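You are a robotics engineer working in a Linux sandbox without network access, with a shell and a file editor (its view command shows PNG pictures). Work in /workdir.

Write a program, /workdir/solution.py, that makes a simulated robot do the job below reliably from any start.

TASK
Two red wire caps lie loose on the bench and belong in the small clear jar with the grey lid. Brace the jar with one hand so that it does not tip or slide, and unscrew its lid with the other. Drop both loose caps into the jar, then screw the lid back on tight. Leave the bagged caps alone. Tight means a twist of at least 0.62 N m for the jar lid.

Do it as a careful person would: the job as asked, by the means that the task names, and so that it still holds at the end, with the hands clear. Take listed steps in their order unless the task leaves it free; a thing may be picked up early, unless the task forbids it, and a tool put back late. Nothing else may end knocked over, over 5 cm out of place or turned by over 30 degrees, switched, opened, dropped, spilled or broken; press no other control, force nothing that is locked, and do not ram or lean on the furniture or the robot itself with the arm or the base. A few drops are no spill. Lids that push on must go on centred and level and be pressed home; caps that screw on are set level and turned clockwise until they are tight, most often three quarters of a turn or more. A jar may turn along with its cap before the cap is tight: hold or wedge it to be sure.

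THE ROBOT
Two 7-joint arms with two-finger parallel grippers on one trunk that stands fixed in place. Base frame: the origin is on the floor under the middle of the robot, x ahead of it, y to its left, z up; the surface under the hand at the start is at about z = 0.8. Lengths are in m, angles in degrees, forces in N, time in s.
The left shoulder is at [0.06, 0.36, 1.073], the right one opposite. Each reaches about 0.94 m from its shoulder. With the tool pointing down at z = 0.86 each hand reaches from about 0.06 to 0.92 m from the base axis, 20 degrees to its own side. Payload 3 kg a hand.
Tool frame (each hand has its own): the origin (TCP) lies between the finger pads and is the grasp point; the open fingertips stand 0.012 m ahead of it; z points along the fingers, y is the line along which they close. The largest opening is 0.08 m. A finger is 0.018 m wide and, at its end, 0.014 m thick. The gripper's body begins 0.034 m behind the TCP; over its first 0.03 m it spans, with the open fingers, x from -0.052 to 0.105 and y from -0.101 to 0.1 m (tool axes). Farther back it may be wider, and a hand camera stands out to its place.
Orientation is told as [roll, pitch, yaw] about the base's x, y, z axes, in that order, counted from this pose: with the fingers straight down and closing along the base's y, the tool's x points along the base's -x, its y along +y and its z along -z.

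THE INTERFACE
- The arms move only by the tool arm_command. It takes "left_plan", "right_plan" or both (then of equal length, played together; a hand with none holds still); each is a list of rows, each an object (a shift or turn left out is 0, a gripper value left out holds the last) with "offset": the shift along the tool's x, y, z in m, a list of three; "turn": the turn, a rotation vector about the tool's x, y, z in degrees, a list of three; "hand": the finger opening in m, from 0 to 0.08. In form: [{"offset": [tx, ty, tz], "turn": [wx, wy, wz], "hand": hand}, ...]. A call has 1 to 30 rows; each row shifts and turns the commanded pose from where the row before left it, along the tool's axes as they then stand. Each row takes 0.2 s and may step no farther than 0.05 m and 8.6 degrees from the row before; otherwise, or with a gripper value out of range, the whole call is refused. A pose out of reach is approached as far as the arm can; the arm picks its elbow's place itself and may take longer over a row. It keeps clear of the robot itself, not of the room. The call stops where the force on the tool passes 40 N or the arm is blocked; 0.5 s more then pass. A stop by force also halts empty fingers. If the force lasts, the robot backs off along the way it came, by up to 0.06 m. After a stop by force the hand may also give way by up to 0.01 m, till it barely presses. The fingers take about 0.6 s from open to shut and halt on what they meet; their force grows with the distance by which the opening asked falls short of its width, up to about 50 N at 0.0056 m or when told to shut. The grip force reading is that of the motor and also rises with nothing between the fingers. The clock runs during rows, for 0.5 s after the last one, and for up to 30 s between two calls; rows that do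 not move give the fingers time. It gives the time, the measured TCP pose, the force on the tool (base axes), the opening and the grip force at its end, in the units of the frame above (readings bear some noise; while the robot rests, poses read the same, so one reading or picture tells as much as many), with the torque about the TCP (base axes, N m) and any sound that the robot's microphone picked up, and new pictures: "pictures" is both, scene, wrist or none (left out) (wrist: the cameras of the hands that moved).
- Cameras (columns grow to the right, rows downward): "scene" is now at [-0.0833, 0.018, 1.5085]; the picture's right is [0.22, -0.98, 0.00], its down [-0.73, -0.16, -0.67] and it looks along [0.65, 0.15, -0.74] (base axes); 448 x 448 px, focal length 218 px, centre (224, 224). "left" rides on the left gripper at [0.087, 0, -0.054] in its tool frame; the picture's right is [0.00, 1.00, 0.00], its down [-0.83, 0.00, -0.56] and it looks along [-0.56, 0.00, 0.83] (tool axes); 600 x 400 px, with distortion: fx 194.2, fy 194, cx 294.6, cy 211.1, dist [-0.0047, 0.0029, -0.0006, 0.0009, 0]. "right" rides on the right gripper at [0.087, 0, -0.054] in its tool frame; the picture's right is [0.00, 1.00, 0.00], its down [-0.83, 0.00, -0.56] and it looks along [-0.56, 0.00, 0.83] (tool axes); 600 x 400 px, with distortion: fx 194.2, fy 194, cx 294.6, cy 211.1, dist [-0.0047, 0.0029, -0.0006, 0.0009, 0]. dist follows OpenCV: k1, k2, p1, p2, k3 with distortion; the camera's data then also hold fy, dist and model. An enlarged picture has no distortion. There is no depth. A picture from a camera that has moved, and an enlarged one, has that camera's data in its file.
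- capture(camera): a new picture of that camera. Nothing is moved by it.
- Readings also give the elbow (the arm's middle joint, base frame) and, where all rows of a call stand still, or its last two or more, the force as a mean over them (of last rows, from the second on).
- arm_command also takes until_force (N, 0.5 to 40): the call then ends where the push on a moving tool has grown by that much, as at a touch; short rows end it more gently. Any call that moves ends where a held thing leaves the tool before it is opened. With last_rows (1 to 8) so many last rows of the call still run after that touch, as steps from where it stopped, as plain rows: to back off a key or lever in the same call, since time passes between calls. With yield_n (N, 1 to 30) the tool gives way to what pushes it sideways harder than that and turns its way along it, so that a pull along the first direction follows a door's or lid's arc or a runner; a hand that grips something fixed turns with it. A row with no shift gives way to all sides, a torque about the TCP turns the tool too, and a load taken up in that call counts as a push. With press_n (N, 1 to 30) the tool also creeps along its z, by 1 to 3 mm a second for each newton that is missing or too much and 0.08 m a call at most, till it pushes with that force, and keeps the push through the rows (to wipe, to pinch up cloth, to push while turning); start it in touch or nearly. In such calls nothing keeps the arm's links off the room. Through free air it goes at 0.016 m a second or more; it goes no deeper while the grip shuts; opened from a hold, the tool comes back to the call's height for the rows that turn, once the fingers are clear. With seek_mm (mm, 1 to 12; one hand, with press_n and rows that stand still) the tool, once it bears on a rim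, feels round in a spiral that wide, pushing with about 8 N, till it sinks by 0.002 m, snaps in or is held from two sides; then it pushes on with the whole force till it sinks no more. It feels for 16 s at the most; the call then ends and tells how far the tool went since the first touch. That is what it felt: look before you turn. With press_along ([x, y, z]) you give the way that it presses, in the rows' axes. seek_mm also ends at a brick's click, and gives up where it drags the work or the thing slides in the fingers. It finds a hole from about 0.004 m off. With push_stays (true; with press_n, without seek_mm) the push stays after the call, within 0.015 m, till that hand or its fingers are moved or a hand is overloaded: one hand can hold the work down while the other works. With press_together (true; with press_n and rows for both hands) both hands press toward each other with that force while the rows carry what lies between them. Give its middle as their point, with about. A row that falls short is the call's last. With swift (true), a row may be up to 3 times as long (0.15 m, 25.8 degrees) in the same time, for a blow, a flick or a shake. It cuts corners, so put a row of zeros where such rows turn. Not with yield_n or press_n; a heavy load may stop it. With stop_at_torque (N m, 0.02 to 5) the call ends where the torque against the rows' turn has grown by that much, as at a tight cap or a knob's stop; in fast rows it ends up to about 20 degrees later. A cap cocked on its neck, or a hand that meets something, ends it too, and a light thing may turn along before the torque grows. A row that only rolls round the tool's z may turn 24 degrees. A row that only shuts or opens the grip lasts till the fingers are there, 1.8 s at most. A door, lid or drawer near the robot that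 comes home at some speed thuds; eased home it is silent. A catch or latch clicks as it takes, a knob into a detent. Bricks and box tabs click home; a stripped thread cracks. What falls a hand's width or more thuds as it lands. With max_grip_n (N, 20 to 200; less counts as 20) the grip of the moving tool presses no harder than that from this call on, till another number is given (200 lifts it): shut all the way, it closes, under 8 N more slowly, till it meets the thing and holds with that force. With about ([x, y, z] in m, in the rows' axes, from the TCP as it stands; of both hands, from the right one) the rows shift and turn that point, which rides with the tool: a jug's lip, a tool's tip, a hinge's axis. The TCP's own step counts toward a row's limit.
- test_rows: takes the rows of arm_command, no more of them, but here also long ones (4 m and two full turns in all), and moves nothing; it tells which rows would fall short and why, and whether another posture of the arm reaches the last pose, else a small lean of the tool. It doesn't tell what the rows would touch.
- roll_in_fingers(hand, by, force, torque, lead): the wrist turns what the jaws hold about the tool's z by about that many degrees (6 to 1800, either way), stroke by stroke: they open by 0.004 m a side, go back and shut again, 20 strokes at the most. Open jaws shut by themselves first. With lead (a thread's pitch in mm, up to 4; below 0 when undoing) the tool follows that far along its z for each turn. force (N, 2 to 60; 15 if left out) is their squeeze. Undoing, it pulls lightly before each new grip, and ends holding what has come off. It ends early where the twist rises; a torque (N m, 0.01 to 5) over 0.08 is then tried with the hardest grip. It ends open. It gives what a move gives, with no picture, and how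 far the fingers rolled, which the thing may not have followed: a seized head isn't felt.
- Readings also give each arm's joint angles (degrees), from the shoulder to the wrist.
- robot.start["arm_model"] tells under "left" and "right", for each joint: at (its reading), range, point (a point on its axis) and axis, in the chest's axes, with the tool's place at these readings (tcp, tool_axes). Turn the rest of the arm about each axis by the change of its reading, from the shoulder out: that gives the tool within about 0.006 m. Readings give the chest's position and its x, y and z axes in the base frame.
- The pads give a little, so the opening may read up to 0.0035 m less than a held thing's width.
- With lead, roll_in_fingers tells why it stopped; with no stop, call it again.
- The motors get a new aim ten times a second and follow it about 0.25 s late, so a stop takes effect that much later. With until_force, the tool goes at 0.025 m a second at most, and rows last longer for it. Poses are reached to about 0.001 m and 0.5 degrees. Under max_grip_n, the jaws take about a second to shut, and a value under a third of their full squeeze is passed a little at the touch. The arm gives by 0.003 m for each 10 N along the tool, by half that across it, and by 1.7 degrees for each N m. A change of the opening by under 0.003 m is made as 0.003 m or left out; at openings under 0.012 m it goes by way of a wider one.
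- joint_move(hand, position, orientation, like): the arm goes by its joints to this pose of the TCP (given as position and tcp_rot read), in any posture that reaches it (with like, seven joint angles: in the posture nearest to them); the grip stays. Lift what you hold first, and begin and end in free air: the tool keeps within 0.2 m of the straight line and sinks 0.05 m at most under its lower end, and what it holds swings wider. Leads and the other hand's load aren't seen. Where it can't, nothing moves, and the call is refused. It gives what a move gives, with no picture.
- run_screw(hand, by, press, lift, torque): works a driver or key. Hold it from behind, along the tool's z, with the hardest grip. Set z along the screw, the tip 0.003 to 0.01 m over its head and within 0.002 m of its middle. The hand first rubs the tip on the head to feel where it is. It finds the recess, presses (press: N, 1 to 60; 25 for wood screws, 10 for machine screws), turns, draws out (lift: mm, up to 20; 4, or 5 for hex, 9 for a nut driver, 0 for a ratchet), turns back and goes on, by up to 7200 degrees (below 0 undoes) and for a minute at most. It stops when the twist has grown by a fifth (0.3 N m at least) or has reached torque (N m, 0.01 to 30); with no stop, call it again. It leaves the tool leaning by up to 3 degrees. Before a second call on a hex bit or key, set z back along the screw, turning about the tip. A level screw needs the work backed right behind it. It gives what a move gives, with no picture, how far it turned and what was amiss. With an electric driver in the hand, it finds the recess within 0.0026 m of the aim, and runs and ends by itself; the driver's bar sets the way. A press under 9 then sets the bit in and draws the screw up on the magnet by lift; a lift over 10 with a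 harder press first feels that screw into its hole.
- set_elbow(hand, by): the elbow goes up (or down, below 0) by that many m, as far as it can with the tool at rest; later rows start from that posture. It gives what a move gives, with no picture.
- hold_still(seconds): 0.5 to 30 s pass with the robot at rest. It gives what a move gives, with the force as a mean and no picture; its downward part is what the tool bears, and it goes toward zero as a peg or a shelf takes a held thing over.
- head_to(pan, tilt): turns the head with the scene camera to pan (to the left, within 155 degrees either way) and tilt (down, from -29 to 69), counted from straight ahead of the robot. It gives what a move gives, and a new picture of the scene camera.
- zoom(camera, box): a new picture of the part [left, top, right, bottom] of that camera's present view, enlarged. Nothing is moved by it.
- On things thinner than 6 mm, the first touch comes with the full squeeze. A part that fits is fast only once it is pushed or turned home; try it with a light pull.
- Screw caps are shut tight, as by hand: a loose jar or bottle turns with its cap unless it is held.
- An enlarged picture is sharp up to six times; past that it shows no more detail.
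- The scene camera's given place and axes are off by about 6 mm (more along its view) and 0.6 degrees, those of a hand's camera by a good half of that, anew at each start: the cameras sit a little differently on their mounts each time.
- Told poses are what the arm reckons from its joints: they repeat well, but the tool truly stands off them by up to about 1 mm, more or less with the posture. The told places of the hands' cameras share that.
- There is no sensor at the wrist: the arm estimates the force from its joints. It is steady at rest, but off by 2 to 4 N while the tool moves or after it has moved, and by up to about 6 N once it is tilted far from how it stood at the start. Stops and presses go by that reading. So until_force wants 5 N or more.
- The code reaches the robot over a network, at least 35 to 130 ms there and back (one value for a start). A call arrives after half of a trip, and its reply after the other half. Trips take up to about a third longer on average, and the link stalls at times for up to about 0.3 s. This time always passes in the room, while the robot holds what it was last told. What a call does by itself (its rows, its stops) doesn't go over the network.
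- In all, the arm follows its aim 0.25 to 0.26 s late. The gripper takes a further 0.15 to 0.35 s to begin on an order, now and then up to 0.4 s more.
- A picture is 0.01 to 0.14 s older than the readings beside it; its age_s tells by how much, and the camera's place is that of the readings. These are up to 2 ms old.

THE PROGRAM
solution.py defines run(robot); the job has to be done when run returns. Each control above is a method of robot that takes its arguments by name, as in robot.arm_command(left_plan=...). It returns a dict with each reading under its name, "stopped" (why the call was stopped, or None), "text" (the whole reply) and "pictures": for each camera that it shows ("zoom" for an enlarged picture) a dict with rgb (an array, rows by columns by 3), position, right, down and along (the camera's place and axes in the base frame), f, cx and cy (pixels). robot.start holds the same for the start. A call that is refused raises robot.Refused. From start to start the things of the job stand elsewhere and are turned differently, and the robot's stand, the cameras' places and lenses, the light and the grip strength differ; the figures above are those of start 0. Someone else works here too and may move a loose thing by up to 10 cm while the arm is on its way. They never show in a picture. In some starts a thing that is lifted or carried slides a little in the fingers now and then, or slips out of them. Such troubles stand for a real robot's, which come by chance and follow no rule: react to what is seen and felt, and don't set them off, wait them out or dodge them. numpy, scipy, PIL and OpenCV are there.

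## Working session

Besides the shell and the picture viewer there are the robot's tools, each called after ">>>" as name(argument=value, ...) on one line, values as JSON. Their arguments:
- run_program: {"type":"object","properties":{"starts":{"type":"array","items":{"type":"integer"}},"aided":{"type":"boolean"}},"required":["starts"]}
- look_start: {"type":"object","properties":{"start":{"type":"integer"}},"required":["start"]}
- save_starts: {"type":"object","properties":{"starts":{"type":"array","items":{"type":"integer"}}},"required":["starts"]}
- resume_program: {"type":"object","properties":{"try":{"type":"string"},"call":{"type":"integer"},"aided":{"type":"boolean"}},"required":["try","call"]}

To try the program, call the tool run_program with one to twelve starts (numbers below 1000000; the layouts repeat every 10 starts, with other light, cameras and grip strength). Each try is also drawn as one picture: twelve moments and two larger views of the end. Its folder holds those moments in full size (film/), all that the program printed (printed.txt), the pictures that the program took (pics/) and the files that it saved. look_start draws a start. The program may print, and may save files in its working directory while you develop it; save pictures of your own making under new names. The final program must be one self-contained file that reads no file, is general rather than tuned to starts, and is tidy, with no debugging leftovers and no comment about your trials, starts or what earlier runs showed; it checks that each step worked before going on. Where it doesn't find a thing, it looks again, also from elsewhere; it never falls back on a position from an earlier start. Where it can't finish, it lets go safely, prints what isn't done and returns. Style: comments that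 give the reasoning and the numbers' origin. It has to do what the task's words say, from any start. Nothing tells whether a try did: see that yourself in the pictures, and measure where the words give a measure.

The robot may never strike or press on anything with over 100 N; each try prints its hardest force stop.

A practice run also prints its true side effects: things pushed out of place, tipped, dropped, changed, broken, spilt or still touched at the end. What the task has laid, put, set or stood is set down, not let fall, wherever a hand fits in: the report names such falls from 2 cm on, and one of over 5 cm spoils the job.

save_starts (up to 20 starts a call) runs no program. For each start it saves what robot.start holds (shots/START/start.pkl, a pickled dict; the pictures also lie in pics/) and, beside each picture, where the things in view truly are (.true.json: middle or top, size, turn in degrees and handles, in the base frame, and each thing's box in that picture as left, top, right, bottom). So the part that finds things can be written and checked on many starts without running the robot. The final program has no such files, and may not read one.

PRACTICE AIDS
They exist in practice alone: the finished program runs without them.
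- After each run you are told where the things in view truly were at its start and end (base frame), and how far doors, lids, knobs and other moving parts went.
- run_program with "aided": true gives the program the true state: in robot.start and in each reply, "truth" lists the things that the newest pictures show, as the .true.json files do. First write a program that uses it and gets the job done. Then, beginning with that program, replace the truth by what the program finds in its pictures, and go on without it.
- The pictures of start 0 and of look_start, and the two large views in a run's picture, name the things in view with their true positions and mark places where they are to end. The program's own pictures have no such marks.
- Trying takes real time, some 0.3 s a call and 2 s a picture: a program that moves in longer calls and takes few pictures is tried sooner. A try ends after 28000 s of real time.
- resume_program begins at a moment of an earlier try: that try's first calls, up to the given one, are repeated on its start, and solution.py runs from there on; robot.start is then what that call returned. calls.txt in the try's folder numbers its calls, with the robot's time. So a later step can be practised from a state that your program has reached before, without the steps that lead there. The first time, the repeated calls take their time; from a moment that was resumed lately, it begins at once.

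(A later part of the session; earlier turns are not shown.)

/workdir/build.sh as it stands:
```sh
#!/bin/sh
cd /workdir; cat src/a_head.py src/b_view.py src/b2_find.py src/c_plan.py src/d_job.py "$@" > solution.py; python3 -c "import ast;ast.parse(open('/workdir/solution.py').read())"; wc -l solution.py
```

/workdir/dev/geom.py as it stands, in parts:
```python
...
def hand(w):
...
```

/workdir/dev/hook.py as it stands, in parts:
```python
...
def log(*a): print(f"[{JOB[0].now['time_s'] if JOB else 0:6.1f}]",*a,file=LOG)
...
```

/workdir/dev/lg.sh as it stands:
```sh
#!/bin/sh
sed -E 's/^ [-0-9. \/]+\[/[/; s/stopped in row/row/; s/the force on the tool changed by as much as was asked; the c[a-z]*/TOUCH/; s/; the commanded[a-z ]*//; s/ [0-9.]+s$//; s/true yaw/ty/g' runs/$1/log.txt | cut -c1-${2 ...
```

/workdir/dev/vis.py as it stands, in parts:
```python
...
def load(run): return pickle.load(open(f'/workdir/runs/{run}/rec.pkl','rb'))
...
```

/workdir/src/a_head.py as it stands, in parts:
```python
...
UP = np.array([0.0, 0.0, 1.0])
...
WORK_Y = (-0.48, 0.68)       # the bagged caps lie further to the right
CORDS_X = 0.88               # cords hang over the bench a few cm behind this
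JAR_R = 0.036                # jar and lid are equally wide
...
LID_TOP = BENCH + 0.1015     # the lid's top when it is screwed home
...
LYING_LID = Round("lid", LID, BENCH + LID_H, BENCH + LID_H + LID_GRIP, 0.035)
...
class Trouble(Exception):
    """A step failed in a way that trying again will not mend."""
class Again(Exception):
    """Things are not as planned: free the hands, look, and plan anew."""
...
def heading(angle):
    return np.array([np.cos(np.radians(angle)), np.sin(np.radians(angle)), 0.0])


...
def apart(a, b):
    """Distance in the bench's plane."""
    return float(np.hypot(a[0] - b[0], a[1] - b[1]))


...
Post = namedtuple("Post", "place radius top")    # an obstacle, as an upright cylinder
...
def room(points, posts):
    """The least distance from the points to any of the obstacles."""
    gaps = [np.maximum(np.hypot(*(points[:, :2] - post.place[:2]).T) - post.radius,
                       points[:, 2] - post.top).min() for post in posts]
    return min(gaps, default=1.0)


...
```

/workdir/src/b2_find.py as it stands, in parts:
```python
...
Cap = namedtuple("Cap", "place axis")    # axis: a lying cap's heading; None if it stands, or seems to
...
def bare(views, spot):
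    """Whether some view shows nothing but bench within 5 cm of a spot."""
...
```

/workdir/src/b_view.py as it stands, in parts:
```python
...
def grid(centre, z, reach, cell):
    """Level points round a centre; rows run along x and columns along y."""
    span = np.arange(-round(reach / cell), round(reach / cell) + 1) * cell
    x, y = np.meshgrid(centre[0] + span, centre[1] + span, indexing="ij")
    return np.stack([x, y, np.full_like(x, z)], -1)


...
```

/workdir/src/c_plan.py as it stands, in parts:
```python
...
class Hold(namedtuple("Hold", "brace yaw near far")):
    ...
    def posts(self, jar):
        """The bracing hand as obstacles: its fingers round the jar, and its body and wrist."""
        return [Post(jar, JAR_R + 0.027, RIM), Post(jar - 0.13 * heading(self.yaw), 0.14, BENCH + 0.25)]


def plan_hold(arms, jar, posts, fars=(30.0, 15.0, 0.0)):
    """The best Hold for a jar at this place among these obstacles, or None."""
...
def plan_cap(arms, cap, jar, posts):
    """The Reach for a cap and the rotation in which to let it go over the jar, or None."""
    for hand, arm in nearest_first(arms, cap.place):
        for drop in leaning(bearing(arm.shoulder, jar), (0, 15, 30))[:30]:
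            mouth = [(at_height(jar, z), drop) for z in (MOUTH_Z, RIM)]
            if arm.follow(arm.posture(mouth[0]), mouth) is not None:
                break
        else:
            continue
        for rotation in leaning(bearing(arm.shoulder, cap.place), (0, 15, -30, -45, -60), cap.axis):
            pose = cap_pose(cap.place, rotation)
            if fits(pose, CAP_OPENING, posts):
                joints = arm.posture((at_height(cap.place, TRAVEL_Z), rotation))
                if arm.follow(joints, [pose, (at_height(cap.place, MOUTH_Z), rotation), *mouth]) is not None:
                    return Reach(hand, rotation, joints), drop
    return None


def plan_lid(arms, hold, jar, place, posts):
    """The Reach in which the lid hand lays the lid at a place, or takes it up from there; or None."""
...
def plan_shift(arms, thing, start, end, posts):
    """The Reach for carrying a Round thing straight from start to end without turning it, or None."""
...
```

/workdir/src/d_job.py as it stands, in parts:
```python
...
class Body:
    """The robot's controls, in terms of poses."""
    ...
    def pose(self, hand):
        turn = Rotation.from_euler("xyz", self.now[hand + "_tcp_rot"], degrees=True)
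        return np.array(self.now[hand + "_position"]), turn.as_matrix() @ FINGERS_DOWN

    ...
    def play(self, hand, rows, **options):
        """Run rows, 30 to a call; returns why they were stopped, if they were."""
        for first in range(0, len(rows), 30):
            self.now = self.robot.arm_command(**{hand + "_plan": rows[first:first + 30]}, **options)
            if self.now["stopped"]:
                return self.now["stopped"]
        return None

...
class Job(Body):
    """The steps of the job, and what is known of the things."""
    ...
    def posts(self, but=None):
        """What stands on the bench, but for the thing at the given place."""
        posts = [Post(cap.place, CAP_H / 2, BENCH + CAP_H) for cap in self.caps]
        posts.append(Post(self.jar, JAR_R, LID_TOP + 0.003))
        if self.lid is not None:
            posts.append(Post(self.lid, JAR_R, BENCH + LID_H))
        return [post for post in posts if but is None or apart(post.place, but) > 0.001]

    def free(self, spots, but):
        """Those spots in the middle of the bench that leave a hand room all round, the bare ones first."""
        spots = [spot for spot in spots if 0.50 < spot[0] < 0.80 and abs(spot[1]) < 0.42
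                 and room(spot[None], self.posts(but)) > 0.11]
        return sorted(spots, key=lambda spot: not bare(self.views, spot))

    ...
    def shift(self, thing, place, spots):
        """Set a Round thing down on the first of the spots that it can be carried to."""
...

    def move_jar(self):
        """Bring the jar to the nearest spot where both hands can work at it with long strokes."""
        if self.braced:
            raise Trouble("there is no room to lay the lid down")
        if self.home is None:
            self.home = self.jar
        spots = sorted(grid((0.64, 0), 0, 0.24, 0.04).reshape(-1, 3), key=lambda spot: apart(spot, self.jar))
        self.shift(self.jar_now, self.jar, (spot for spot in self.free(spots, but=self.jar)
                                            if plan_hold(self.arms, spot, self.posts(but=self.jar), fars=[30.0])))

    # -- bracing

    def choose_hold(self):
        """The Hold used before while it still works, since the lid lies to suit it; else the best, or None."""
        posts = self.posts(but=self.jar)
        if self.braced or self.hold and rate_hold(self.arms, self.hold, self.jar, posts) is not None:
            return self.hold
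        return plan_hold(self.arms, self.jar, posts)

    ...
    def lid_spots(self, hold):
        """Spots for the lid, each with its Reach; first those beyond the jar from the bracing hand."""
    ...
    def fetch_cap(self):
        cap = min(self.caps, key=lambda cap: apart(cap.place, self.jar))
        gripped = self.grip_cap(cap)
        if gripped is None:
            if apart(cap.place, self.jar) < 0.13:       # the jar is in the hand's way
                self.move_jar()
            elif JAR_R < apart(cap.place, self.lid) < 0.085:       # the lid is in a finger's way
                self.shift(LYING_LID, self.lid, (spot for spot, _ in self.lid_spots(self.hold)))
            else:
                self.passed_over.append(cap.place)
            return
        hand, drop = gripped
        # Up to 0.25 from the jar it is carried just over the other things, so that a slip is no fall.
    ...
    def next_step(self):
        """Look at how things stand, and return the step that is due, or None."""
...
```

```bash
cd /workdir && sed -i 's/(0, 15, 30))\[:30\]:/(0, 15, 30)):/' src/c_plan.py && cat > dev/inject.py <<'EOF'

# ======================= fault injection =======================
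N={}
def nth(name,*which):
    N[name]=N.get(name,0)+1
    hit=N[name] in which
    if hit: log('** inject',name,N[name])
    return hit
_aim=Job.aim_lid
def aim(self,h):
    if nth('aim_again',2): raise Again('injected')
    jar=self.jar
    if h<0.013 and nth('aim_off',1,2): self.jar=jar+0.0025*heading(70+110*N['aim_off'])
    try: _aim(self,h)
    finally: self.jar=jar
Job.aim_lid=aim
_tighten=Job.tighten
def tighten(self):
    r=_tighten(self)
    return False if nth('tighten',1) else r
Job.tighten=tighten
_sur=Job.surround_lid
def sur(self,yaw):
    r=_sur(self,yaw)
    if nth('surround',3,11): raise Again('injected')
    return r
Job.surround_lid=sur
_fetch=Job.fetch_cap
def fetch(self):
    if nth('fetch_lid',1): return self.shift(LYING_LID,self.lid,(s for s,_ in self.lid_spots(self.hold) if apart(s,self.lid)>.05))
    if nth('fetch_jar',2):
        self.home=self.jar
        spots=sorted(grid((0.64,0),0,0.24,0.04).reshape(-1,3),key=lambda s:apart(s,self.jar))
        return self.shift(self.jar_now,self.jar,(s for s in self.free(spots,but=self.jar) if apart(s,self.jar)>.07 and plan_hold(self.arms,s,self.posts(but=self.jar),fars=[30.0])))
    return _fetch(self)
Job.fetch_cap=fetch
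_sd=Body.set_down
def sd(self,hand,pose):
    if nth('set_down',1): self.play(hand,[{'hand':.08}]); self.play(hand,[{'offset':(self.pose(hand)[1].T@UP*.03).tolist()}]); self.play(hand,[{'hand':0.0}])
    return _sd(self,hand,pose)
Body.set_down=sd
EOF
./build.sh dev/hook.py dev/inject.py; python3 dev/p1.py | cut -c1-150
```

```text
1498 solution.py
[('left', array([  4.118, -31.354,  -0.868, 149.398,   3.478,  47.299, -13.738])), ('left', array([ 23.944,  -4.119,  -0.234, 127.023,   1.273,  77.05
0 [ 0.663 -0.162  0.   ] Hold(brace='left', yaw=-75.87164379351515, near=38.0, far=30.0) 0.2s
   lid 10 [ 0.702 -0.317  0.   ] right z [-0.07  0.42 -0.91] yaw 100
   cap [0.544 0.478 0.   ] left z [ 0.  0. -1.] yaw 15 [ 0.183 -0.183 -0.966] 0.1s
   cap [0.747 0.234 0.   ] left z [ 0.  0. -1.] yaw -15 [ 0.183 -0.183 -0.966] 0.1s
1 [ 0.763 -0.117  0.   ] Hold(brace='left', yaw=-79.15737470807139, near=38.0, far=30.0) 0.2s
   lid 9 [ 0.793 -0.274  0.   ] right z [ 0.17  0.39 -0.91] yaw 67
   cap [0.679 0.259 0.   ] left z [ 0.  0. -1.] yaw -15 [ 0.433 -0.25  -0.866] 0.2s
   cap [0.75 0.31 0.  ] left z [ 0.  0. -1.] yaw -0 [ 0.433 -0.25  -0.866] 0.2s
2 [ 0.857 -0.044  0.   ] None 0.4s
    [ 0.76 -0.16  0.  ] None None 0.5s
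    [0.76 0.08 0.  ] Hold(brace='right', yaw=97.15229514128234, near=38.0, far=30.0) left z [ 0.71  0.   -0.71] yaw -180 0.7s
   back left z [ 0.71  0.   -0.71] yaw -180
   lid 9 [0.74  0.239 0.   ] left z [ 0.08 -0.41 -0.91] yaw -79
   cap [0.641 0.358 0.   ] left z [ 0.  0. -1.] yaw -0 [ 0.  0. -1.] 0.0s
   cap [ 0.719 -0.038  0.   ] right z [ 0.  0. -1.] yaw 30 [ 0.224  0.129 -0.966] 0.1s
3 [ 0.53  -0.042  0.   ] Hold(brace='right', yaw=89.07423327286364, near=38.0, far=30.0) 0.2s
   lid 5 [0.533 0.118 0.   ] left z [ 0.02 -0.42 -0.91] yaw -87
   cap [0.613 0.215 0.   ] left z [ 0.  0. -1.] yaw -15 [ 0.  0. -1.] 0.0s
   cap [0.659 0.3   0.   ] left z [ 0.  0. -1.] yaw -0 [ 0.  0. -1.] 0.0s
4 [0.465 0.017 0.   ] Hold(brace='left', yaw=-95.27709448250141, near=38.0, far=30.0) 0.2s
   lid 6 [ 0.519 -0.134  0.   ] right z [ 0.07  0.42 -0.91] yaw 81
   cap [0.627 0.116 0.   ] left z [ 0.  0. -1.] yaw -30 [ 0.  0. -1.] 0.0s
   cap [0.719 0.089 0.   ] left z [ 0.  0. -1.] yaw -15 [ 0.  0. -1.] 0.0s
5 [ 0.557 -0.05   0.   ] Hold(brace='right', yaw=86.95900505697422, near=38.0, far=30.0) 0.2s
   lid 6 [0.565 0.11  0.   ] left z [ 0.01 -0.42 -0.91] yaw -89
   cap [0.638 0.232 0.   ] left z [ 0.  0. -1.] yaw -15 [ 0.  0. -1.] 0.0s
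   cap [0.826 0.193 0.   ] left z [ 0.25 -0.07 -0.97] yaw -15 [ 0.  0. -1.] 0.0s
6 [ 0.56 -0.21  0.  ] Hold(brace='right', yaw=81.70126328765804, near=38.0, far=30.0) 0.2s
   lid 7 [ 0.583 -0.052  0.   ] left z [-0.03 -0.42 -0.91] yaw -94
   cap [0.779 0.171 0.   ] left z [ 0.  0. -1.] yaw -15 [ 0.  0. -1.] 0.0s
   cap [ 0.793 -0.019  0.   ] right z [ 0.22  0.13 -0.97] yaw 30 [ 0.  0. -1.] 0.1s
7 [0.76  0.103 0.   ] Hold(brace='right', yaw=88.49317558790787, near=38.0, far=30.0) 0.1s
   lid 1 [0.764 0.263 0.   ] left z [ 0.02 -0.42 -0.91] yaw -88
   cap [0.65  0.321 0.   ] left z [ 0.  0. -1.] yaw -0 [ 0.  0. -1.] 0.0s
   cap [0.578 0.175 0.   ] left z [ 0.  0. -1.] yaw -15 [ 0.  0. -1.] 0.0s
8 [0.698 0.015 0.   ] Hold(brace='right', yaw=85.45389069844238, near=38.0, far=30.0) 0.2s
   lid 7 [0.711 0.174 0.   ] left z [-0.   -0.42 -0.91] yaw -91
   cap [0.49  0.134 0.   ] left z [ 0.  0. -1.] yaw -30 [ 0.  0. -1.] 0.0s
   cap [0.654 0.378 0.   ] left z [ 0.  0. -1.] yaw -0 [ 0.  0. -1.] 0.0s
9 [ 0.551 -0.059  0.   ] Hold(brace='right', yaw=86.50454029751644, near=38.0, far=30.0) 0.1s
   lid 3 [0.712 0.06  0.   ] left z [ 0.   -0.42 -0.91] yaw -89
   cap [0.777 0.163 0.   ] left z [ 0.  0. -1.] yaw -15 [ 0.  0. -1.] 0.0s
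   cap [0.563 0.063 0.   ] left z [ 0.  0. -1.] yaw -45 [ 0.  0. -1.] 0.0s
```

>>> run_program(starts=[130,133,137], aided=true)

```text
start 130: the program ran to its end; ended at 737 s after 525 calls; force stops 0; side effects: none; picture: runs/015_start130/film.png
truly, at the start (base frame, m): plastic jar middle [0.663, -0.162, 0.849], turned 78.0 degrees; wire cap middle [0.544, 0.478, 0.811], turned -49.0 degrees; wire cap middle [0.747, 0.234, 0.811], turned 141.0 degrees; jar lid middle [0.663, -0.162, 0.894], turned 78.0 degrees; cord hank middle [1.005, -0.109, 1.28], turned 90.0 degrees; cord hank middle [1.017, -0.234, 1.274], turned 90.0 degrees; cord hank middle [1.004, -0.001, 1.27], turned 90.0 degrees
truly, at the end (base frame, m): plastic jar middle [0.662, -0.162, 0.849], turned 80.0 degrees; wire cap middle [0.676, -0.156, 0.836], turned -66.0 degrees; wire cap middle [0.669, -0.148, 0.831], turned 140.0 degrees; jar lid middle [0.662, -0.162, 0.895], turned -3.0 degrees
Looking again, since injected.
Looking again, since the right hand has lost what it held.
Looking again, since the cap is not where it was.
Looking again, since the left hand did not get where it should (stopped in row 2 (left hand): the held thing left the tool; the commanded pose is now the measured one).
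Looking again, since the left hand did not get where it should (stopped in row 6 (left hand): the held thing left the tool; the commanded pose is now the measured one).
Looking again, since injected.
Looking again, since injected.
The lid is not on straight; taking it off to start over.
Both caps are in the jar, and its lid is tight.
t 737.1 cpu 37

start 133: the program ran to its end; ended at 741 s after 506 calls; force stops 0; side effects: none; picture: runs/015_start133/film.png
truly, at the start (base frame, m): plastic jar middle [0.53, -0.042, 0.849], turned -158.0 degrees; wire cap middle [0.613, 0.215, 0.811], turned -125.0 degrees; wire cap middle [0.659, 0.3, 0.811], turned 80.0 degrees; jar lid middle [0.53, -0.042, 0.894], turned -158.0 degrees; cord hank middle [1.01, 0.273, 1.276], turned 90.0 degrees; cord hank middle [1.004, 0.165, 1.267], turned 90.0 degrees; cord hank middle [1.013, 0.396, 1.264], turned 90.0 degrees; sleeve snip middle [0.767, -0.371, 0.801], turned 154.0 degrees
truly, at the end (base frame, m): plastic jar middle [0.529, -0.042, 0.849], turned -157.0 degrees; wire cap middle [0.513, -0.044, 0.831], turned -96.0 degrees; wire cap middle [0.536, -0.041, 0.833], turned 37.0 degrees; jar lid middle [0.529, -0.042, 0.895], turned 137.0 degrees
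Looking again, since injected.
Looking again, since the left hand has lost what it held.
Looking again, since the left hand did not get where it should (stopped in row 9 (left hand): the held thing left the tool; the commanded pose is now the measured one).
Looking again, since injected.
Looking again, since injected.
The lid is not on straight; taking it off to start over.
Both caps are in the jar, and its lid is tight.
t 740.2 cpu 34

start 137: the program ran to its end; ended at 174 s after 104 calls; force stops 0; side effects: none; picture: runs/015_start137/film.png
truly, at the start (base frame, m): plastic jar middle [0.76, 0.103, 0.849], turned -157.0 degrees; wire cap middle [0.65, 0.321, 0.811], turned 48.0 degrees; wire cap middle [0.578, 0.175, 0.811], turned -11.0 degrees; jar lid middle [0.76, 0.103, 0.894], turned -157.0 degrees; cord hank middle [1.055, -0.159, 1.28], turned 90.0 degrees
truly, at the end (base frame, m): plastic jar middle [0.759, 0.103, 0.849], turned -157.0 degrees; wire cap middle [0.65, 0.321, 0.811], turned 48.0 degrees; wire cap middle [0.578, 0.175, 0.811], turned -11.0 degrees; jar lid middle [0.766, 0.265, 0.807], turned -73.0 degrees
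Looking again, since injected.
Looking again, since the left hand has lost what it held.
Giving up, since the lid cannot be brought where it is needed.
Not done: not both loose caps are known to be in the jar; the lid is not screwed on tight.
t 174.4 cpu 11
```

```bash
cd /workdir && ls runs | tail -4 && for s in 130 133; do echo "=== $s"; dev/lg.sh 015_start$s 170 | grep -E '\*\*|!!|== (shift|open_jar|close_jar|move_jar)|set_lid_on' | cut -c1-170; done
```

```text
014_start126
015_start130
015_start133
015_start137
=== 130
[  36.0] == open_jar
[  79.8] ** inject surround 3
[  79.8] !! open_jar Again('injected')
[  85.6] == open_jar
[ 138.4] ** inject set_down 1
[ 146.5] !! open_jar Again('the right hand has lost what it held')
[ 167.9] ** inject fetch_lid 1
[ 167.9] == shift
[ 201.3] !! fetch_cap Again('the cap is not where it was')
[ 209.0] ** inject fetch_jar 2
[ 209.0] == shift
[ 277.3] !! fetch_cap Again('the left hand did not get where it should (row 2 (left hand): the held thing left the tool)')
[ 307.8] !! fetch_cap Again('the left hand did not get where it should (row 6 (left hand): the held thing left the tool)')
[ 345.0] == close_jar
[ 382.0] ** inject aim_again 2
[ 382.0] !! close_jar Again('injected')
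[ 424.6] == close_jar
[ 460.2] ** inject aim_off 1
[ 462.7]    glide set_lid_on right row 5 (right hand): the force on the tool changed by as much as was asked; the  [ 0.5971 -0.1193  0.9135] 0.0703 F [-1.1, 2.9, 0.7] tw 
[ 467.6]    set_lid_on close_jar right row 2 (right hand): it sank and bears again, or is held from two sides; the com [ 0.5989 -0.1182  0.9065] 0.0699 F [1.9, 1.2, 2.9] 
[ 469.0]    release set_lid_on right  [ 0.5988 -0.1182  0.9065] 0.0799 F [0.8, 0.8, 2.3] tw 0.20 
[ 494.6] ** inject surround 11
[ 494.6] !! close_jar Again('injected')
[ 501.6] == close_jar
[ 535.6] ** inject tighten 1
[ 543.1] == open_jar
[ 610.8] == close_jar
[ 644.8] ** inject aim_off 2
[ 647.5]    glide set_lid_on right row 6 (right hand): the force on the tool changed by as much as was asked; the  [ 0.6002 -0.1209  0.9153] 0.0699 F [0.7, 1.5, -1.7] tw 
[ 650.7]    set_lid_on close_jar right row 2 (right hand): it sank and bears again, or is held from two sides; the com [ 0.6005 -0.1199  0.9072] 0.0699 F [1.3, -0.6, 0.8]
[ 652.3]    release set_lid_on right  [ 0.6005 -0.1199  0.9072] 0.0799 F [1.3, -0.4, -0.3] tw 0.21 
[ 719.0] == shift
=== 133
[  38.3] == open_jar
[  84.0] ** inject surround 3
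[  84.0] !! open_jar Again('injected')
[  90.7] == open_jar
[ 148.8] ** inject set_down 1
[ 156.3] !! open_jar Again('the left hand has lost what it held')
[ 176.6] ** inject fetch_lid 1
[ 176.6] == shift
[ 234.2] ** inject fetch_jar 2
[ 234.2] == shift
[ 278.9] !! fetch_cap Again('the left hand did not get where it should (row 9 (left hand): the held thing left the tool)')
[ 332.0] == close_jar
[ 368.6] ** inject aim_again 2
[ 368.6] !! close_jar Again('injected')
[ 410.1] == close_jar
[ 447.6] ** inject aim_off 1
[ 450.6]    glide set_lid_on left row 5 (left hand): TOUCH [ 0.5193 -0.1186  0.9144] 0.071 F [-0.9, -0.3, 0.9] tw 0.17 
[ 454.5]    set_lid_on close_jar left row 2 (left hand): it sank and bears again, or is held from two sides; the comm [ 0.5215 -0.1189  0.9071] 0.071 F [-0.7, -0.3, -0.8]
[ 456.1]    release set_lid_on left  [ 0.5215 -0.1189  0.9071] 0.0799 F [-0.8, -0.4, -0.7] tw 0.18 
[ 485.8] ** inject surround 11
[ 485.8] !! close_jar Again('injected')
[ 492.1] == close_jar
[ 526.9] ** inject tighten 1
[ 533.8] == open_jar
[ 605.6] == close_jar
[ 641.7] ** inject aim_off 2
[ 644.8]    glide set_lid_on left row 5 (left hand): TOUCH [ 0.5231 -0.1225  0.9136] 0.0713 F [-0.2, 0.2, -0.3] tw 0.04 
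[ 650.0]    set_lid_on close_jar left row 2 (left hand): it sank and bears again, or is held from two sides; the comm [ 0.5212 -0.12    0.9062] 0.0713 F [-0.2, -0.6, 0.3]
[ 651.5]    release set_lid_on left  [ 0.5212 -0.1201  0.9062] 0.0799 F [-0.4, -1.0, -0.2] tw 0.01 
[ 718.9] == shift
```

```bash
cd /workdir && grep -n "def free" -A6 src/d_job.py; grep -n "def lid_spots" -A10 src/d_job.py; grep plan_lid runs/015_start137/log.txt | cut -c1-120 | head -20
```

```text
193:    def free(self, spots, but):
194-        """Those spots in the middle of the bench that leave a hand room all round, the bare ones first."""
195-        spots = [spot for spot in spots if 0.50 < spot[0] < 0.80 and abs(spot[1]) < 0.42
196-                 and room(spot[None], self.posts(but)) > 0.11]
197-        return sorted(spots, key=lambda spot: not bare(self.views, spot))
198-
199-    # -- looking
437:    def lid_spots(self, hold):
438-        """Spots for the lid, each with its Reach; first those beyond the jar from the bracing hand."""
439-        spots = [self.jar + distance * heading(hold.yaw + off)
440-                 for off in (0, 25, -25, 50, -50, 75, -75, 100, -100) for distance in (0.16, 0.20)]
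441-        for spot in self.free(spots, but=self.lid):
442-            reach = plan_lid(self.arms, hold, self.jar, spot, self.posts(but=self.lid))
443-            if reach is not None:
444-                yield spot, reach
445-
446-    def open_jar(self):
447-        hold = self.choose_hold()
[  36.1] #9 plan_lid [0.7633 0.2621] left z [ 0.02 -0.42 -0.91] yaw -88 0.0s
[  87.4] #18 plan_lid [0.7645 0.2629] left z [ 0.02 -0.42 -0.91] yaw -88 0.0s
[ 170.7] #26 plan_lid [0.7611 0.2642] left z [ 0.02 -0.42 -0.91] yaw -88 0.0s
```

```bash
cd /workdir && python3 - <<'EOF'
p='src/d_job.py'; s=open(p).read()
def rep(a,b):
    global s
    assert s.count(a)==1,(s.count(a),a)
    s=s.replace(a,b)
i=s.index('    def free(self'); j=s.index('    # -- looking')
s=s[:i]+'''    def free(self, spots, but):
        """Those spots in the middle of the bench that leave room for a finger beside a Round thing.

        The bare ones come first, and of these the ones with room for a whole hand.
        """
        gaps = [(room(spot[None], self.posts(but)), spot) for spot in spots
                if 0.48 < spot[0] < 0.80 and abs(spot[1]) < 0.42]
        ranks = [((not bare(self.views, spot), gap < 0.11), spot) for gap, spot in gaps if gap > 0.075]
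        return [spot for _, spot in sorted(ranks, key=lambda rank: rank[0])]

'''+s[j:]
rep('for distance in (0.16, 0.20)]','for distance in (0.16, 0.20, 0.24)]')
rep('''        spots = sorted(grid((0.64, 0), 0, 0.24, 0.04).reshape(-1, 3), key=lambda spot: apart(spot, self.jar))
''','''        spots = [spot for spot in grid((0.64, 0), 0, 0.24, 0.04).reshape(-1, 3) if apart(spot, self.jar) > 0.05]
        spots.sort(key=lambda spot: apart(spot, self.jar))
''')
open(p,'w').write(s)
EOF
cat > dev/p3.py <<'EOF'
import pickle,time,sys
from multiprocessing import Pool
exec(''.join(open('/workdir/src/'+f).read() for f in('a_head.py','b_view.py','b2_find.py','c_plan.py','d_job.py')))
class R: pass
class Sim(Job):
    def survey(s): pass
    def brace(s,h): s.hold=h
    def shift(s,thing,place,spots):
        for spot in spots:
            if plan_shift(s.arms,thing,place,spot,s.posts(but=place)):
                s.log.append('shift_'+thing.name)
                if thing is LYING_LID: s.lid=spot
                else: s.jar=spot
                return
        raise Trouble(thing.name+' shift')
    def open_jar(s):
        hold=s.choose_hold(); sp=next(s.lid_spots(hold),None) if hold else None
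        if sp is None: return s.move_jar()
        s.hold=hold; s.lid=sp[0]; s.tight=False
        if room(s.lid[None],s.posts(s.lid))<.11: s.log.append('narrow')
    def grip_cap(s,cap):
        if plan_cap(s.arms,cap,s.jar,s.posts(but=cap.place)) is None: return None
        s.caps=[c for c in s.caps if c is not cap]; s.dropped+=1; raise StopIteration
    def close_jar(s):
        hold=s.choose_hold()
        if hold is None: return s.move_jar()
        if plan_lid(s.arms,hold,s.jar,s.lid,s.posts(but=s.lid)) is None: return s.shift(LYING_LID,s.lid,(p for p,_ in s.lid_spots(hold)))
        s.lid=None; s.tight=True
def one(seed):
    g=np.random.default_rng(seed); r=R(); r.start=pickle.load(open(f'/workdir/shots/{seed%10}/start.pkl','rb')); j=Sim(r); j.log=[]
    j.jar=np.array([g.uniform(.43,.88),g.uniform(-.28,.16),0])
    while len(j.caps)<2:
        p=np.array([g.uniform(.45,.87),g.uniform(-.1,.52),0])
        if all(apart(p,q.place)>.07 for q in j.posts()): j.caps.append(Cap(p,None))
    d=f"{seed} jar {j.jar[:2].round(2)} caps {[c.place[:2].round(2).tolist() for c in j.caps]}"
    try:
        for k in range(12):
            st=j.next_step()
            if st is None: break
            try: st()
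            except StopIteration: pass
            if j.passed_over: raise Trouble('cap out of reach')
        else: raise Trouble('loop')
    except Trouble as e: return 'FAIL',d,str(e),j.log
    return 'ok',d,'',j.log
if __name__=='__main__':
    from collections import Counter
    res=Pool().map(one,range(int(sys.argv[1])),1)
    for r in res:
        if r[0]!='ok': print(*r)
    print(Counter((r[0],' '.join(r[3])) for r in res))
EOF
nproc; time OMP_NUM_THREADS=1 OPENBLAS_NUM_THREADS=1 timeout 560 python3 dev/p3.py 200
```

```text
2
FAIL 40 jar [0.76 0.03] caps [[0.85, -0.06], [0.74, 0.47]] cap out of reach ['shift_jar', 'shift_jar']
FAIL 43 jar [ 0.72 -0.26] caps [[0.46, 0.42], [0.7, 0.04]] cap out of reach []
FAIL 114 jar [ 0.76 -0.22] caps [[0.63, 0.34], [0.71, 0.3]] cap out of reach []
FAIL 144 jar [ 0.79 -0.25] caps [[0.58, -0.04], [0.85, 0.41]] cap out of reach ['shift_jar']
FAIL 163 jar [ 0.79 -0.27] caps [[0.69, 0.39], [0.55, 0.21]] cap out of reach ['shift_jar']
FAIL 166 jar [ 0.75 -0.21] caps [[0.75, 0.04], [0.85, 0.32]] cap out of reach []
FAIL 176 jar [ 0.84 -0.21] caps [[0.84, 0.44], [0.8, 0.12]] cap out of reach ['shift_jar']
Counter({('ok', ''): 146, ('ok', 'shift_jar shift_jar'): 46, ('FAIL', ''): 3, ('FAIL', 'shift_jar'): 3, ('FAIL', 'shift_jar shift_jar'): 1, ('ok', 'shift_jar shift_lid shift_jar'): 1})
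real	1m9.312s
user	2m16.775s
sys	0m0.162s
```

```bash
cd /workdir && python3 - <<'EOF'
p='src/d_job.py'; s=open(p).read()
def rep(a,b):
    global s
    assert s.count(a)==1,(s.count(a),a)
    s=s.replace(a,b)
i=s.index('    def move_jar(self'); j=s.index('    # -- bracing')
s=s[:i]+'''    def move_jar(self, cap=None):
        """Bring the jar to the nearest spot that allows long strokes, and to which this cap can be carried."""
        if self.braced:
            raise Trouble("there is no room to lay the lid down")
        if self.home is None:
            self.home = self.jar
        spots = [spot for spot in grid(MIDDLE, 0, 0.24, 0.04).reshape(-1, 3) if apart(spot, self.jar) > 0.05]
        spots.sort(key=lambda spot: apart(spot, self.jar))
        self.shift(self.jar_now, self.jar,
                   (spot for spot in self.free(spots, but=self.jar)
                    if plan_hold(self.arms, spot, self.posts(but=self.jar), fars=[30.0])
                    and (cap is None or plan_cap(self.arms, cap, spot, []))))

    def make_way(self, cap):
        """For a cap that neither hand can fetch: move what is to blame, or else pass it over."""
        to_lid = apart(cap.place, self.lid)
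        if to_lid < JAR_R or plan_cap(self.arms, cap, MIDDLE, []) is None:
            self.passed_over.append(cap.place)
        elif to_lid < 0.085:        # an open finger reaches 0.034 from the cap
            self.shift(LYING_LID, self.lid, (spot for spot, _ in self.lid_spots(self.hold)))
        else:
            self.move_jar(cap)

'''+s[j:]
i=s.index('            if apart(cap.place, self.jar) < 0.13:'); j=s.index('            return\n',i)
s=s[:i]+'            self.make_way(cap)\n'+s[j:]
open(p,'w').write(s)
p='src/a_head.py'; s=open(p).read()
rep('''CORDS_X = 0.88 ''','''MIDDLE = (0.64, 0.0)         # of what both hands reach
CORDS_X = 0.88 ''')
open(p,'w').write(s)
EOF
time OMP_NUM_THREADS=1 OPENBLAS_NUM_THREADS=1 timeout 560 python3 dev/p3.py 600
```

```text
FAIL 40 jar [0.76 0.03] caps [[0.85, -0.06], [0.74, 0.47]] loop ['shift_jar', 'shift_jar', 'shift_jar', 'shift_jar', 'shift_jar', 'shift_jar', 'shift_jar', 'shift_jar', 'shift_jar', 'shift_jar', 'shift_jar']
Counter({('ok', ''): 452, ('ok', 'shift_jar shift_jar'): 124, ('ok', 'shift_jar shift_jar shift_jar'): 19, ('FAIL', 'shift_jar shift_jar shift_jar shift_jar shift_jar shift_jar shift_jar shift_jar shift_jar shift_jar shift_jar'): 1, ('ok', 'shift_jar shift_lid shift_jar'): 1, ('ok', 'shift_jar shift_jar shift_jar shift_jar'): 1, ('ok', 'narrow'): 1, ('ok', 'shift_jar shift_jar shift_jar shift_jar shift_jar shift_jar'): 1})
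real	3m26.549s
user	6m49.152s
sys	0m0.469s
```

```bash
cd /workdir && python3 - <<'EOF'
p='src/d_job.py'; s=open(p).read()
def rep(a,b):
    global s
    assert s.count(a)==1,(s.count(a),a)
    s=s.replace(a,b)
rep('plan_cap(self.arms, cap, spot, []))))','plan_cap(self.arms, cap, spot, [Post(spot, JAR_R, LID_TOP)]))))')
rep('Post(self.jar, JAR_R, LID_TOP + 0.003)','Post(self.jar, JAR_R, LID_TOP)')
open(p,'w').write(s)
EOF
time OMP_NUM_THREADS=1 OPENBLAS_NUM_THREADS=1 timeout 560 python3 dev/p3.py 600; python3 dev/p1.py | grep -E '^[0-9]|lid|back' | cut -c1-120; ./build.sh dev/hook.py
```

```text
Counter({('ok', ''): 453, ('ok', 'shift_jar shift_jar'): 125, ('ok', 'shift_jar shift_jar shift_jar'): 20, ('ok', 'shift_jar shift_lid shift_jar'): 1, ('ok', 'narrow'): 1})
0 [ 0.663 -0.162  0.   ] Hold(brace='left', yaw=-75.87164379351515, near=38.0, far=30.0) 0.3s
   lid 14 [ 0.702 -0.317  0.   ] right z [-0.07  0.42 -0.91] yaw 100
1 [ 0.763 -0.117  0.   ] Hold(brace='left', yaw=-79.15737470807139, near=38.0, far=30.0) 0.2s
   lid 13 [ 0.793 -0.274  0.   ] right z [ 0.17  0.39 -0.91] yaw 67
2 [ 0.857 -0.044  0.   ] None 0.6s
   back left z [ 0.71  0.   -0.71] yaw -180
   lid 14 [0.74  0.239 0.   ] left z [ 0.08 -0.41 -0.91] yaw -79
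3 [ 0.53  -0.042  0.   ] Hold(brace='right', yaw=89.07423327286364, near=38.0, far=30.0) 0.2s
   lid 9 [0.533 0.118 0.   ] left z [ 0.02 -0.42 -0.91] yaw -87
4 [0.465 0.017 0.   ] Hold(brace='left', yaw=-95.27709448250141, near=38.0, far=30.0) 0.3s
   lid 9 [ 0.519 -0.134  0.   ] right z [ 0.07  0.42 -0.91] yaw 81
5 [ 0.557 -0.05   0.   ] Hold(brace='right', yaw=86.95900505697422, near=38.0, far=30.0) 0.2s
   lid 12 [0.565 0.11  0.   ] left z [ 0.01 -0.42 -0.91] yaw -89
6 [ 0.56 -0.21  0.  ] Hold(brace='right', yaw=81.70126328765804, near=38.0, far=30.0) 0.3s
   lid 11 [ 0.583 -0.052  0.   ] left z [-0.03 -0.42 -0.91] yaw -94
7 [0.76  0.103 0.   ] Hold(brace='right', yaw=88.49317558790787, near=38.0, far=30.0) 0.2s
   lid 7 [0.764 0.263 0.   ] left z [ 0.02 -0.42 -0.91] yaw -88
8 [0.698 0.015 0.   ] Hold(brace='right', yaw=85.45389069844238, near=38.0, far=30.0) 0.3s
   lid 12 [0.711 0.174 0.   ] left z [-0.   -0.42 -0.91] yaw -91
9 [ 0.551 -0.059  0.   ] Hold(brace='right', yaw=86.50454029751644, near=38.0, far=30.0) 0.2s
   lid 8 [0.712 0.06  0.   ] left z [ 0.   -0.42 -0.91] yaw -89
1470 solution.py
real	3m48.143s
user	7m22.954s
sys	0m0.623s
```

>>> run_program(starts=[140,141,142,143,144,145,146,147,148,149,152,157], aided=true)

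```text
start 140: the program ran to its end; ended at 306 s after 221 calls; force stops 0; side effects: none; picture: runs/016_start140/film.png
truly, at the start (base frame, m): plastic jar middle [0.663, -0.162, 0.849], turned 78.0 degrees; wire cap middle [0.544, 0.478, 0.811], turned -49.0 degrees; wire cap middle [0.747, 0.234, 0.811], turned 141.0 degrees; jar lid middle [0.663, -0.162, 0.894], turned 78.0 degrees
truly, at the end (base frame, m): plastic jar middle [0.663, -0.162, 0.849], turned 79.0 degrees; wire cap middle [0.652, -0.144, 0.832], turned -108.0 degrees; wire cap middle [0.643, -0.159, 0.832], turned 73.0 degrees; jar lid middle [0.663, -0.162, 0.895], turned 154.0 degrees
Both caps are in the jar, and its lid is tight.
t 305.8 cpu 14

start 141: the program ran to its end; ended at 328 s after 234 calls; force stops 0; side effects: none; picture: runs/016_start141/film.png
truly, at the start (base frame, m): plastic jar middle [0.763, -0.117, 0.849], turned -156.0 degrees; wire cap middle [0.679, 0.259, 0.811], turned 62.0 degrees; wire cap middle [0.75, 0.31, 0.811], turned 164.0 degrees; jar lid middle [0.763, -0.117, 0.894], turned -156.0 degrees
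truly, at the end (base frame, m): plastic jar middle [0.763, -0.117, 0.849], turned -156.0 degrees; wire cap middle [0.747, -0.119, 0.832], turned 87.0 degrees; wire cap middle [0.768, -0.11, 0.834], turned -166.0 degrees; jar lid middle [0.763, -0.117, 0.895], turned -80.0 degrees
Looking again, since the cap is not where it was.
Both caps are in the jar, and its lid is tight.
t 327.7 cpu 16

start 142: the program ran to its end; ended at 334 s after 254 calls; force stops 0; side effects: none; picture: runs/016_start142/film.png
truly, at the start (base frame, m): plastic jar middle [0.857, -0.044, 0.849], turned -34.0 degrees; wire cap middle [0.641, 0.358, 0.811], turned 179.0 degrees; wire cap middle [0.719, -0.038, 0.811], turned 44.0 degrees
truly, at the end (base frame, m): plastic jar middle [0.858, -0.043, 0.849], turned -34.0 degrees; wire cap middle [0.851, -0.052, 0.835], turned -124.0 degrees
Both caps are in the jar, and its lid is tight.
t 333.4 cpu 15

start 143: the program ran to its end; ended at 292 s after 217 calls; force stops 0; side effects: none; picture: runs/016_start143/film.png
truly, at the start (base frame, m): plastic jar middle [0.53, -0.042, 0.849], turned -158.0 degrees; wire cap middle [0.613, 0.215, 0.811], turned -125.0 degrees; wire cap middle [0.659, 0.3, 0.811], turned 80.0 degrees; jar lid middle [0.53, -0.042, 0.894], turned -158.0 degrees; cord hank middle [1.005, -0.159, 1.28], turned 90.0 degrees; cord hank middle [1.004, -0.051, 1.27], turned 90.0 degrees; cord hank middle [1.017, -0.284, 1.274], turned 90.0 degrees
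truly, at the end (base frame, m): plastic jar middle [0.529, -0.04, 0.849], turned -162.0 degrees; wire cap middle [0.516, -0.05, 0.833], turned 141.0 degrees; wire cap middle [0.536, -0.03, 0.838], turned -59.0 degrees; jar lid middle [0.529, -0.04, 0.895], turned -84.0 degrees
Both caps are in the jar, and its lid is tight.
t 292.2 cpu 13

start 144: the program ran to its end; ended at 315 s after 229 calls; force stops 0; side effects: none; picture: runs/016_start144/film.png
truly, at the start (base frame, m): plastic jar middle [0.465, 0.017, 0.849], turned 93.0 degrees; wire cap middle [0.627, 0.116, 0.811], turned 7.0 degrees; wire cap middle [0.719, 0.089, 0.811], turned 100.0 degrees; cord hank middle [0.967, -0.284, 1.274], turned 90.0 degrees; cord hank middle [0.955, -0.159, 1.28], turned 90.0 degrees; jar lid middle [0.465, 0.017, 0.894], turned 93.0 degrees; cord hank middle [0.96, 0.273, 1.276], turned 90.0 degrees; cord hank middle [0.954, 0.165, 1.267], turned 90.0 degrees; cord hank middle [0.954, -0.051, 1.27], turned 90.0 degrees; cord hank middle [0.965, -0.452, 1.269], turned 90.0 degrees; sleeve snip middle [0.717, -0.371, 0.801], turned 154.0 degrees; cord hank middle [0.963, 0.396, 1.264], turned 90.0 degrees; cord hank middle [0.955, 0.055, 1.273], turned 90.0 degrees
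truly, at the end (base frame, m): plastic jar middle [0.465, 0.014, 0.849], turned 98.0 degrees; wire cap middle [0.475, 0.016, 0.833], turned -59.0 degrees; wire cap middle [0.47, 0.033, 0.832], turned -39.0 degrees; jar lid middle [0.465, 0.014, 0.895], turned 169.0 degrees
Looking again, since the cap is not where it was.
Both caps are in the jar, and its lid is tight.
t 315.1 cpu 15

start 145: the program ran to its end; ended at 313 s after 230 calls; force stops 0; side effects: none; picture: runs/016_start145/film.png
truly, at the start (base frame, m): plastic jar middle [0.557, -0.05, 0.849], turned 88.0 degrees; wire cap middle [0.638, 0.232, 0.811], turned -162.0 degrees; wire cap middle [0.826, 0.193, 0.811], turned -27.0 degrees; jar lid middle [0.557, -0.05, 0.894], turned 88.0 degrees; cord hank middle [0.954, -0.101, 1.27], turned 90.0 degrees; cord hank middle [0.955, -0.208, 1.28], turned 90.0 degrees; cord hank middle [0.955, 0.005, 1.273], turned 90.0 degrees; cord hank middle [0.968, -0.333, 1.274], turned 90.0 degrees
truly, at the end (base frame, m): plastic jar middle [0.554, -0.053, 0.849], turned 87.0 degrees; wire cap middle [0.558, -0.039, 0.831], turned 161.0 degrees; wire cap middle [0.558, -0.066, 0.837], turned 5.0 degrees; jar lid middle [0.554, -0.053, 0.895], turned 165.0 degrees
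Looking again, since the cap is not where it was.
Both caps are in the jar, and its lid is tight.
t 312.5 cpu 15

start 146: the program ran to its end; ended at 336 s after 242 calls; force stops 0; side effects: none; picture: runs/016_start146/film.png
truly, at the start (base frame, m): plastic jar middle [0.56, -0.21, 0.849], turned -13.0 degrees; wire cap middle [0.779, 0.171, 0.811], turned 76.0 degrees; wire cap middle [0.793, -0.019, 0.811], turned -47.0 degrees; jar lid middle [0.56, -0.21, 0.894], turned -13.0 degrees; cord hank middle [1.005, 0.055, 1.273], turned 90.0 degrees
truly, at the end (base frame, m): plastic jar middle [0.56, -0.211, 0.849], turned -14.0 degrees; wire cap middle [0.576, -0.221, 0.83], turned 64.0 degrees; wire cap middle [0.578, -0.202, 0.831], turned -58.0 degrees; jar lid middle [0.56, -0.211, 0.895], turned 62.0 degrees
Looking again, since the cap is not where it was.
Both caps are in the jar, and its lid is tight.
t 336.1 cpu 15

start 147: the program ran to its end; ended at 392 s after 269 calls; force stops 0; side effects: none; picture: runs/016_start147/film.png
truly, at the start (base frame, m): plastic jar middle [0.76, 0.103, 0.849], turned -157.0 degrees; wire cap middle [0.65, 0.321, 0.811], turned 48.0 degrees; wire cap middle [0.578, 0.175, 0.811], turned -11.0 degrees; jar lid middle [0.76, 0.103, 0.894], turned -157.0 degrees
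truly, at the end (base frame, m): plastic jar middle [0.76, 0.106, 0.849], turned -164.0 degrees; wire cap middle [0.744, 0.113, 0.835], turned 74.0 degrees; wire cap middle [0.748, 0.092, 0.833], turned -33.0 degrees; jar lid middle [0.76, 0.106, 0.895], turned -118.0 degrees
Looking again, since the lid is not where it should be.
Looking again, since the lid is not where it should be.
Both caps are in the jar, and its lid is tight.
t 391.7 cpu 23

start 148: the program ran to its end; ended at 300 s after 226 calls; force stops 0; side effects: none; picture: runs/016_start148/film.png
truly, at the start (base frame, m): plastic jar middle [0.698, 0.015, 0.849], turned -95.0 degrees; wire cap middle [0.49, 0.134, 0.811], turned -115.0 degrees; wire cap middle [0.654, 0.378, 0.811], turned 61.0 degrees; jar lid middle [0.698, 0.015, 0.894], turned -95.0 degrees
truly, at the end (base frame, m): plastic jar middle [0.696, 0.012, 0.849], turned -97.0 degrees; wire cap middle [0.701, -0.004, 0.832], turned -123.0 degrees; wire cap middle [0.704, 0.022, 0.836], turned 139.0 degrees; jar lid middle [0.696, 0.012, 0.894], turned -27.0 degrees
Both caps are in the jar, and its lid is tight.
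t 300.0 cpu 14

start 149: the program ran to its end; ended at 296 s after 218 calls; force stops 0; side effects: none; picture: runs/016_start149/film.png
truly, at the start (base frame, m): plastic jar middle [0.551, -0.059, 0.849], turned 10.0 degrees; wire cap middle [0.777, 0.163, 0.811], turned -53.0 degrees; wire cap middle [0.563, 0.063, 0.811], turned 58.0 degrees; jar lid middle [0.551, -0.059, 0.894], turned 10.0 degrees; cord hank middle [1.01, 0.223, 1.276], turned 90.0 degrees; cord hank middle [1.013, 0.347, 1.264], turned 90.0 degrees; cord hank middle [1.004, 0.115, 1.267], turned 90.0 degrees
truly, at the end (base frame, m): plastic jar middle [0.552, -0.059, 0.849], turned 10.0 degrees; wire cap middle [0.543, -0.071, 0.838], turned -35.0 degrees; wire cap middle [0.563, -0.051, 0.832], turned 116.0 degrees; jar lid middle [0.552, -0.059, 0.895], turned 82.0 degrees
Both caps are in the jar, and its lid is tight.
t 295.6 cpu 13

start 152: the program ran to its end; ended at 431 s after 311 calls; force stops 0; side effects: none; picture: runs/016_start152/film.png
truly, at the start (base frame, m): plastic jar middle [0.857, -0.044, 0.849], turned -34.0 degrees; wire cap middle [0.641, 0.358, 0.811], turned 179.0 degrees; wire cap middle [0.719, -0.038, 0.811], turned 44.0 degrees
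truly, at the end (base frame, m): plastic jar middle [0.865, -0.042, 0.849], turned -36.0 degrees; wire cap middle [0.876, -0.056, 0.832], turned 57.0 degrees
Both caps are in the jar, and its lid is tight.
t 430.9 cpu 20

start 157: the program ran to its end; ended at 297 s after 227 calls; force stops 0; side effects: none; picture: runs/016_start157/film.png
truly, at the start (base frame, m): plastic jar middle [0.76, 0.103, 0.849], turned -157.0 degrees; wire cap middle [0.65, 0.321, 0.811], turned 48.0 degrees; wire cap middle [0.578, 0.175, 0.811], turned -11.0 degrees; jar lid middle [0.76, 0.103, 0.894], turned -157.0 degrees
truly, at the end (base frame, m): plastic jar middle [0.767, 0.098, 0.849], turned 176.0 degrees; wire cap middle [0.778, 0.094, 0.834], turned 111.0 degrees; wire cap middle [0.752, 0.094, 0.833], turned -69.0 degrees; jar lid middle [0.767, 0.098, 0.895], turned -109.0 degrees
Both caps are in the jar, and its lid is tight.
t 296.9 cpu 14
```

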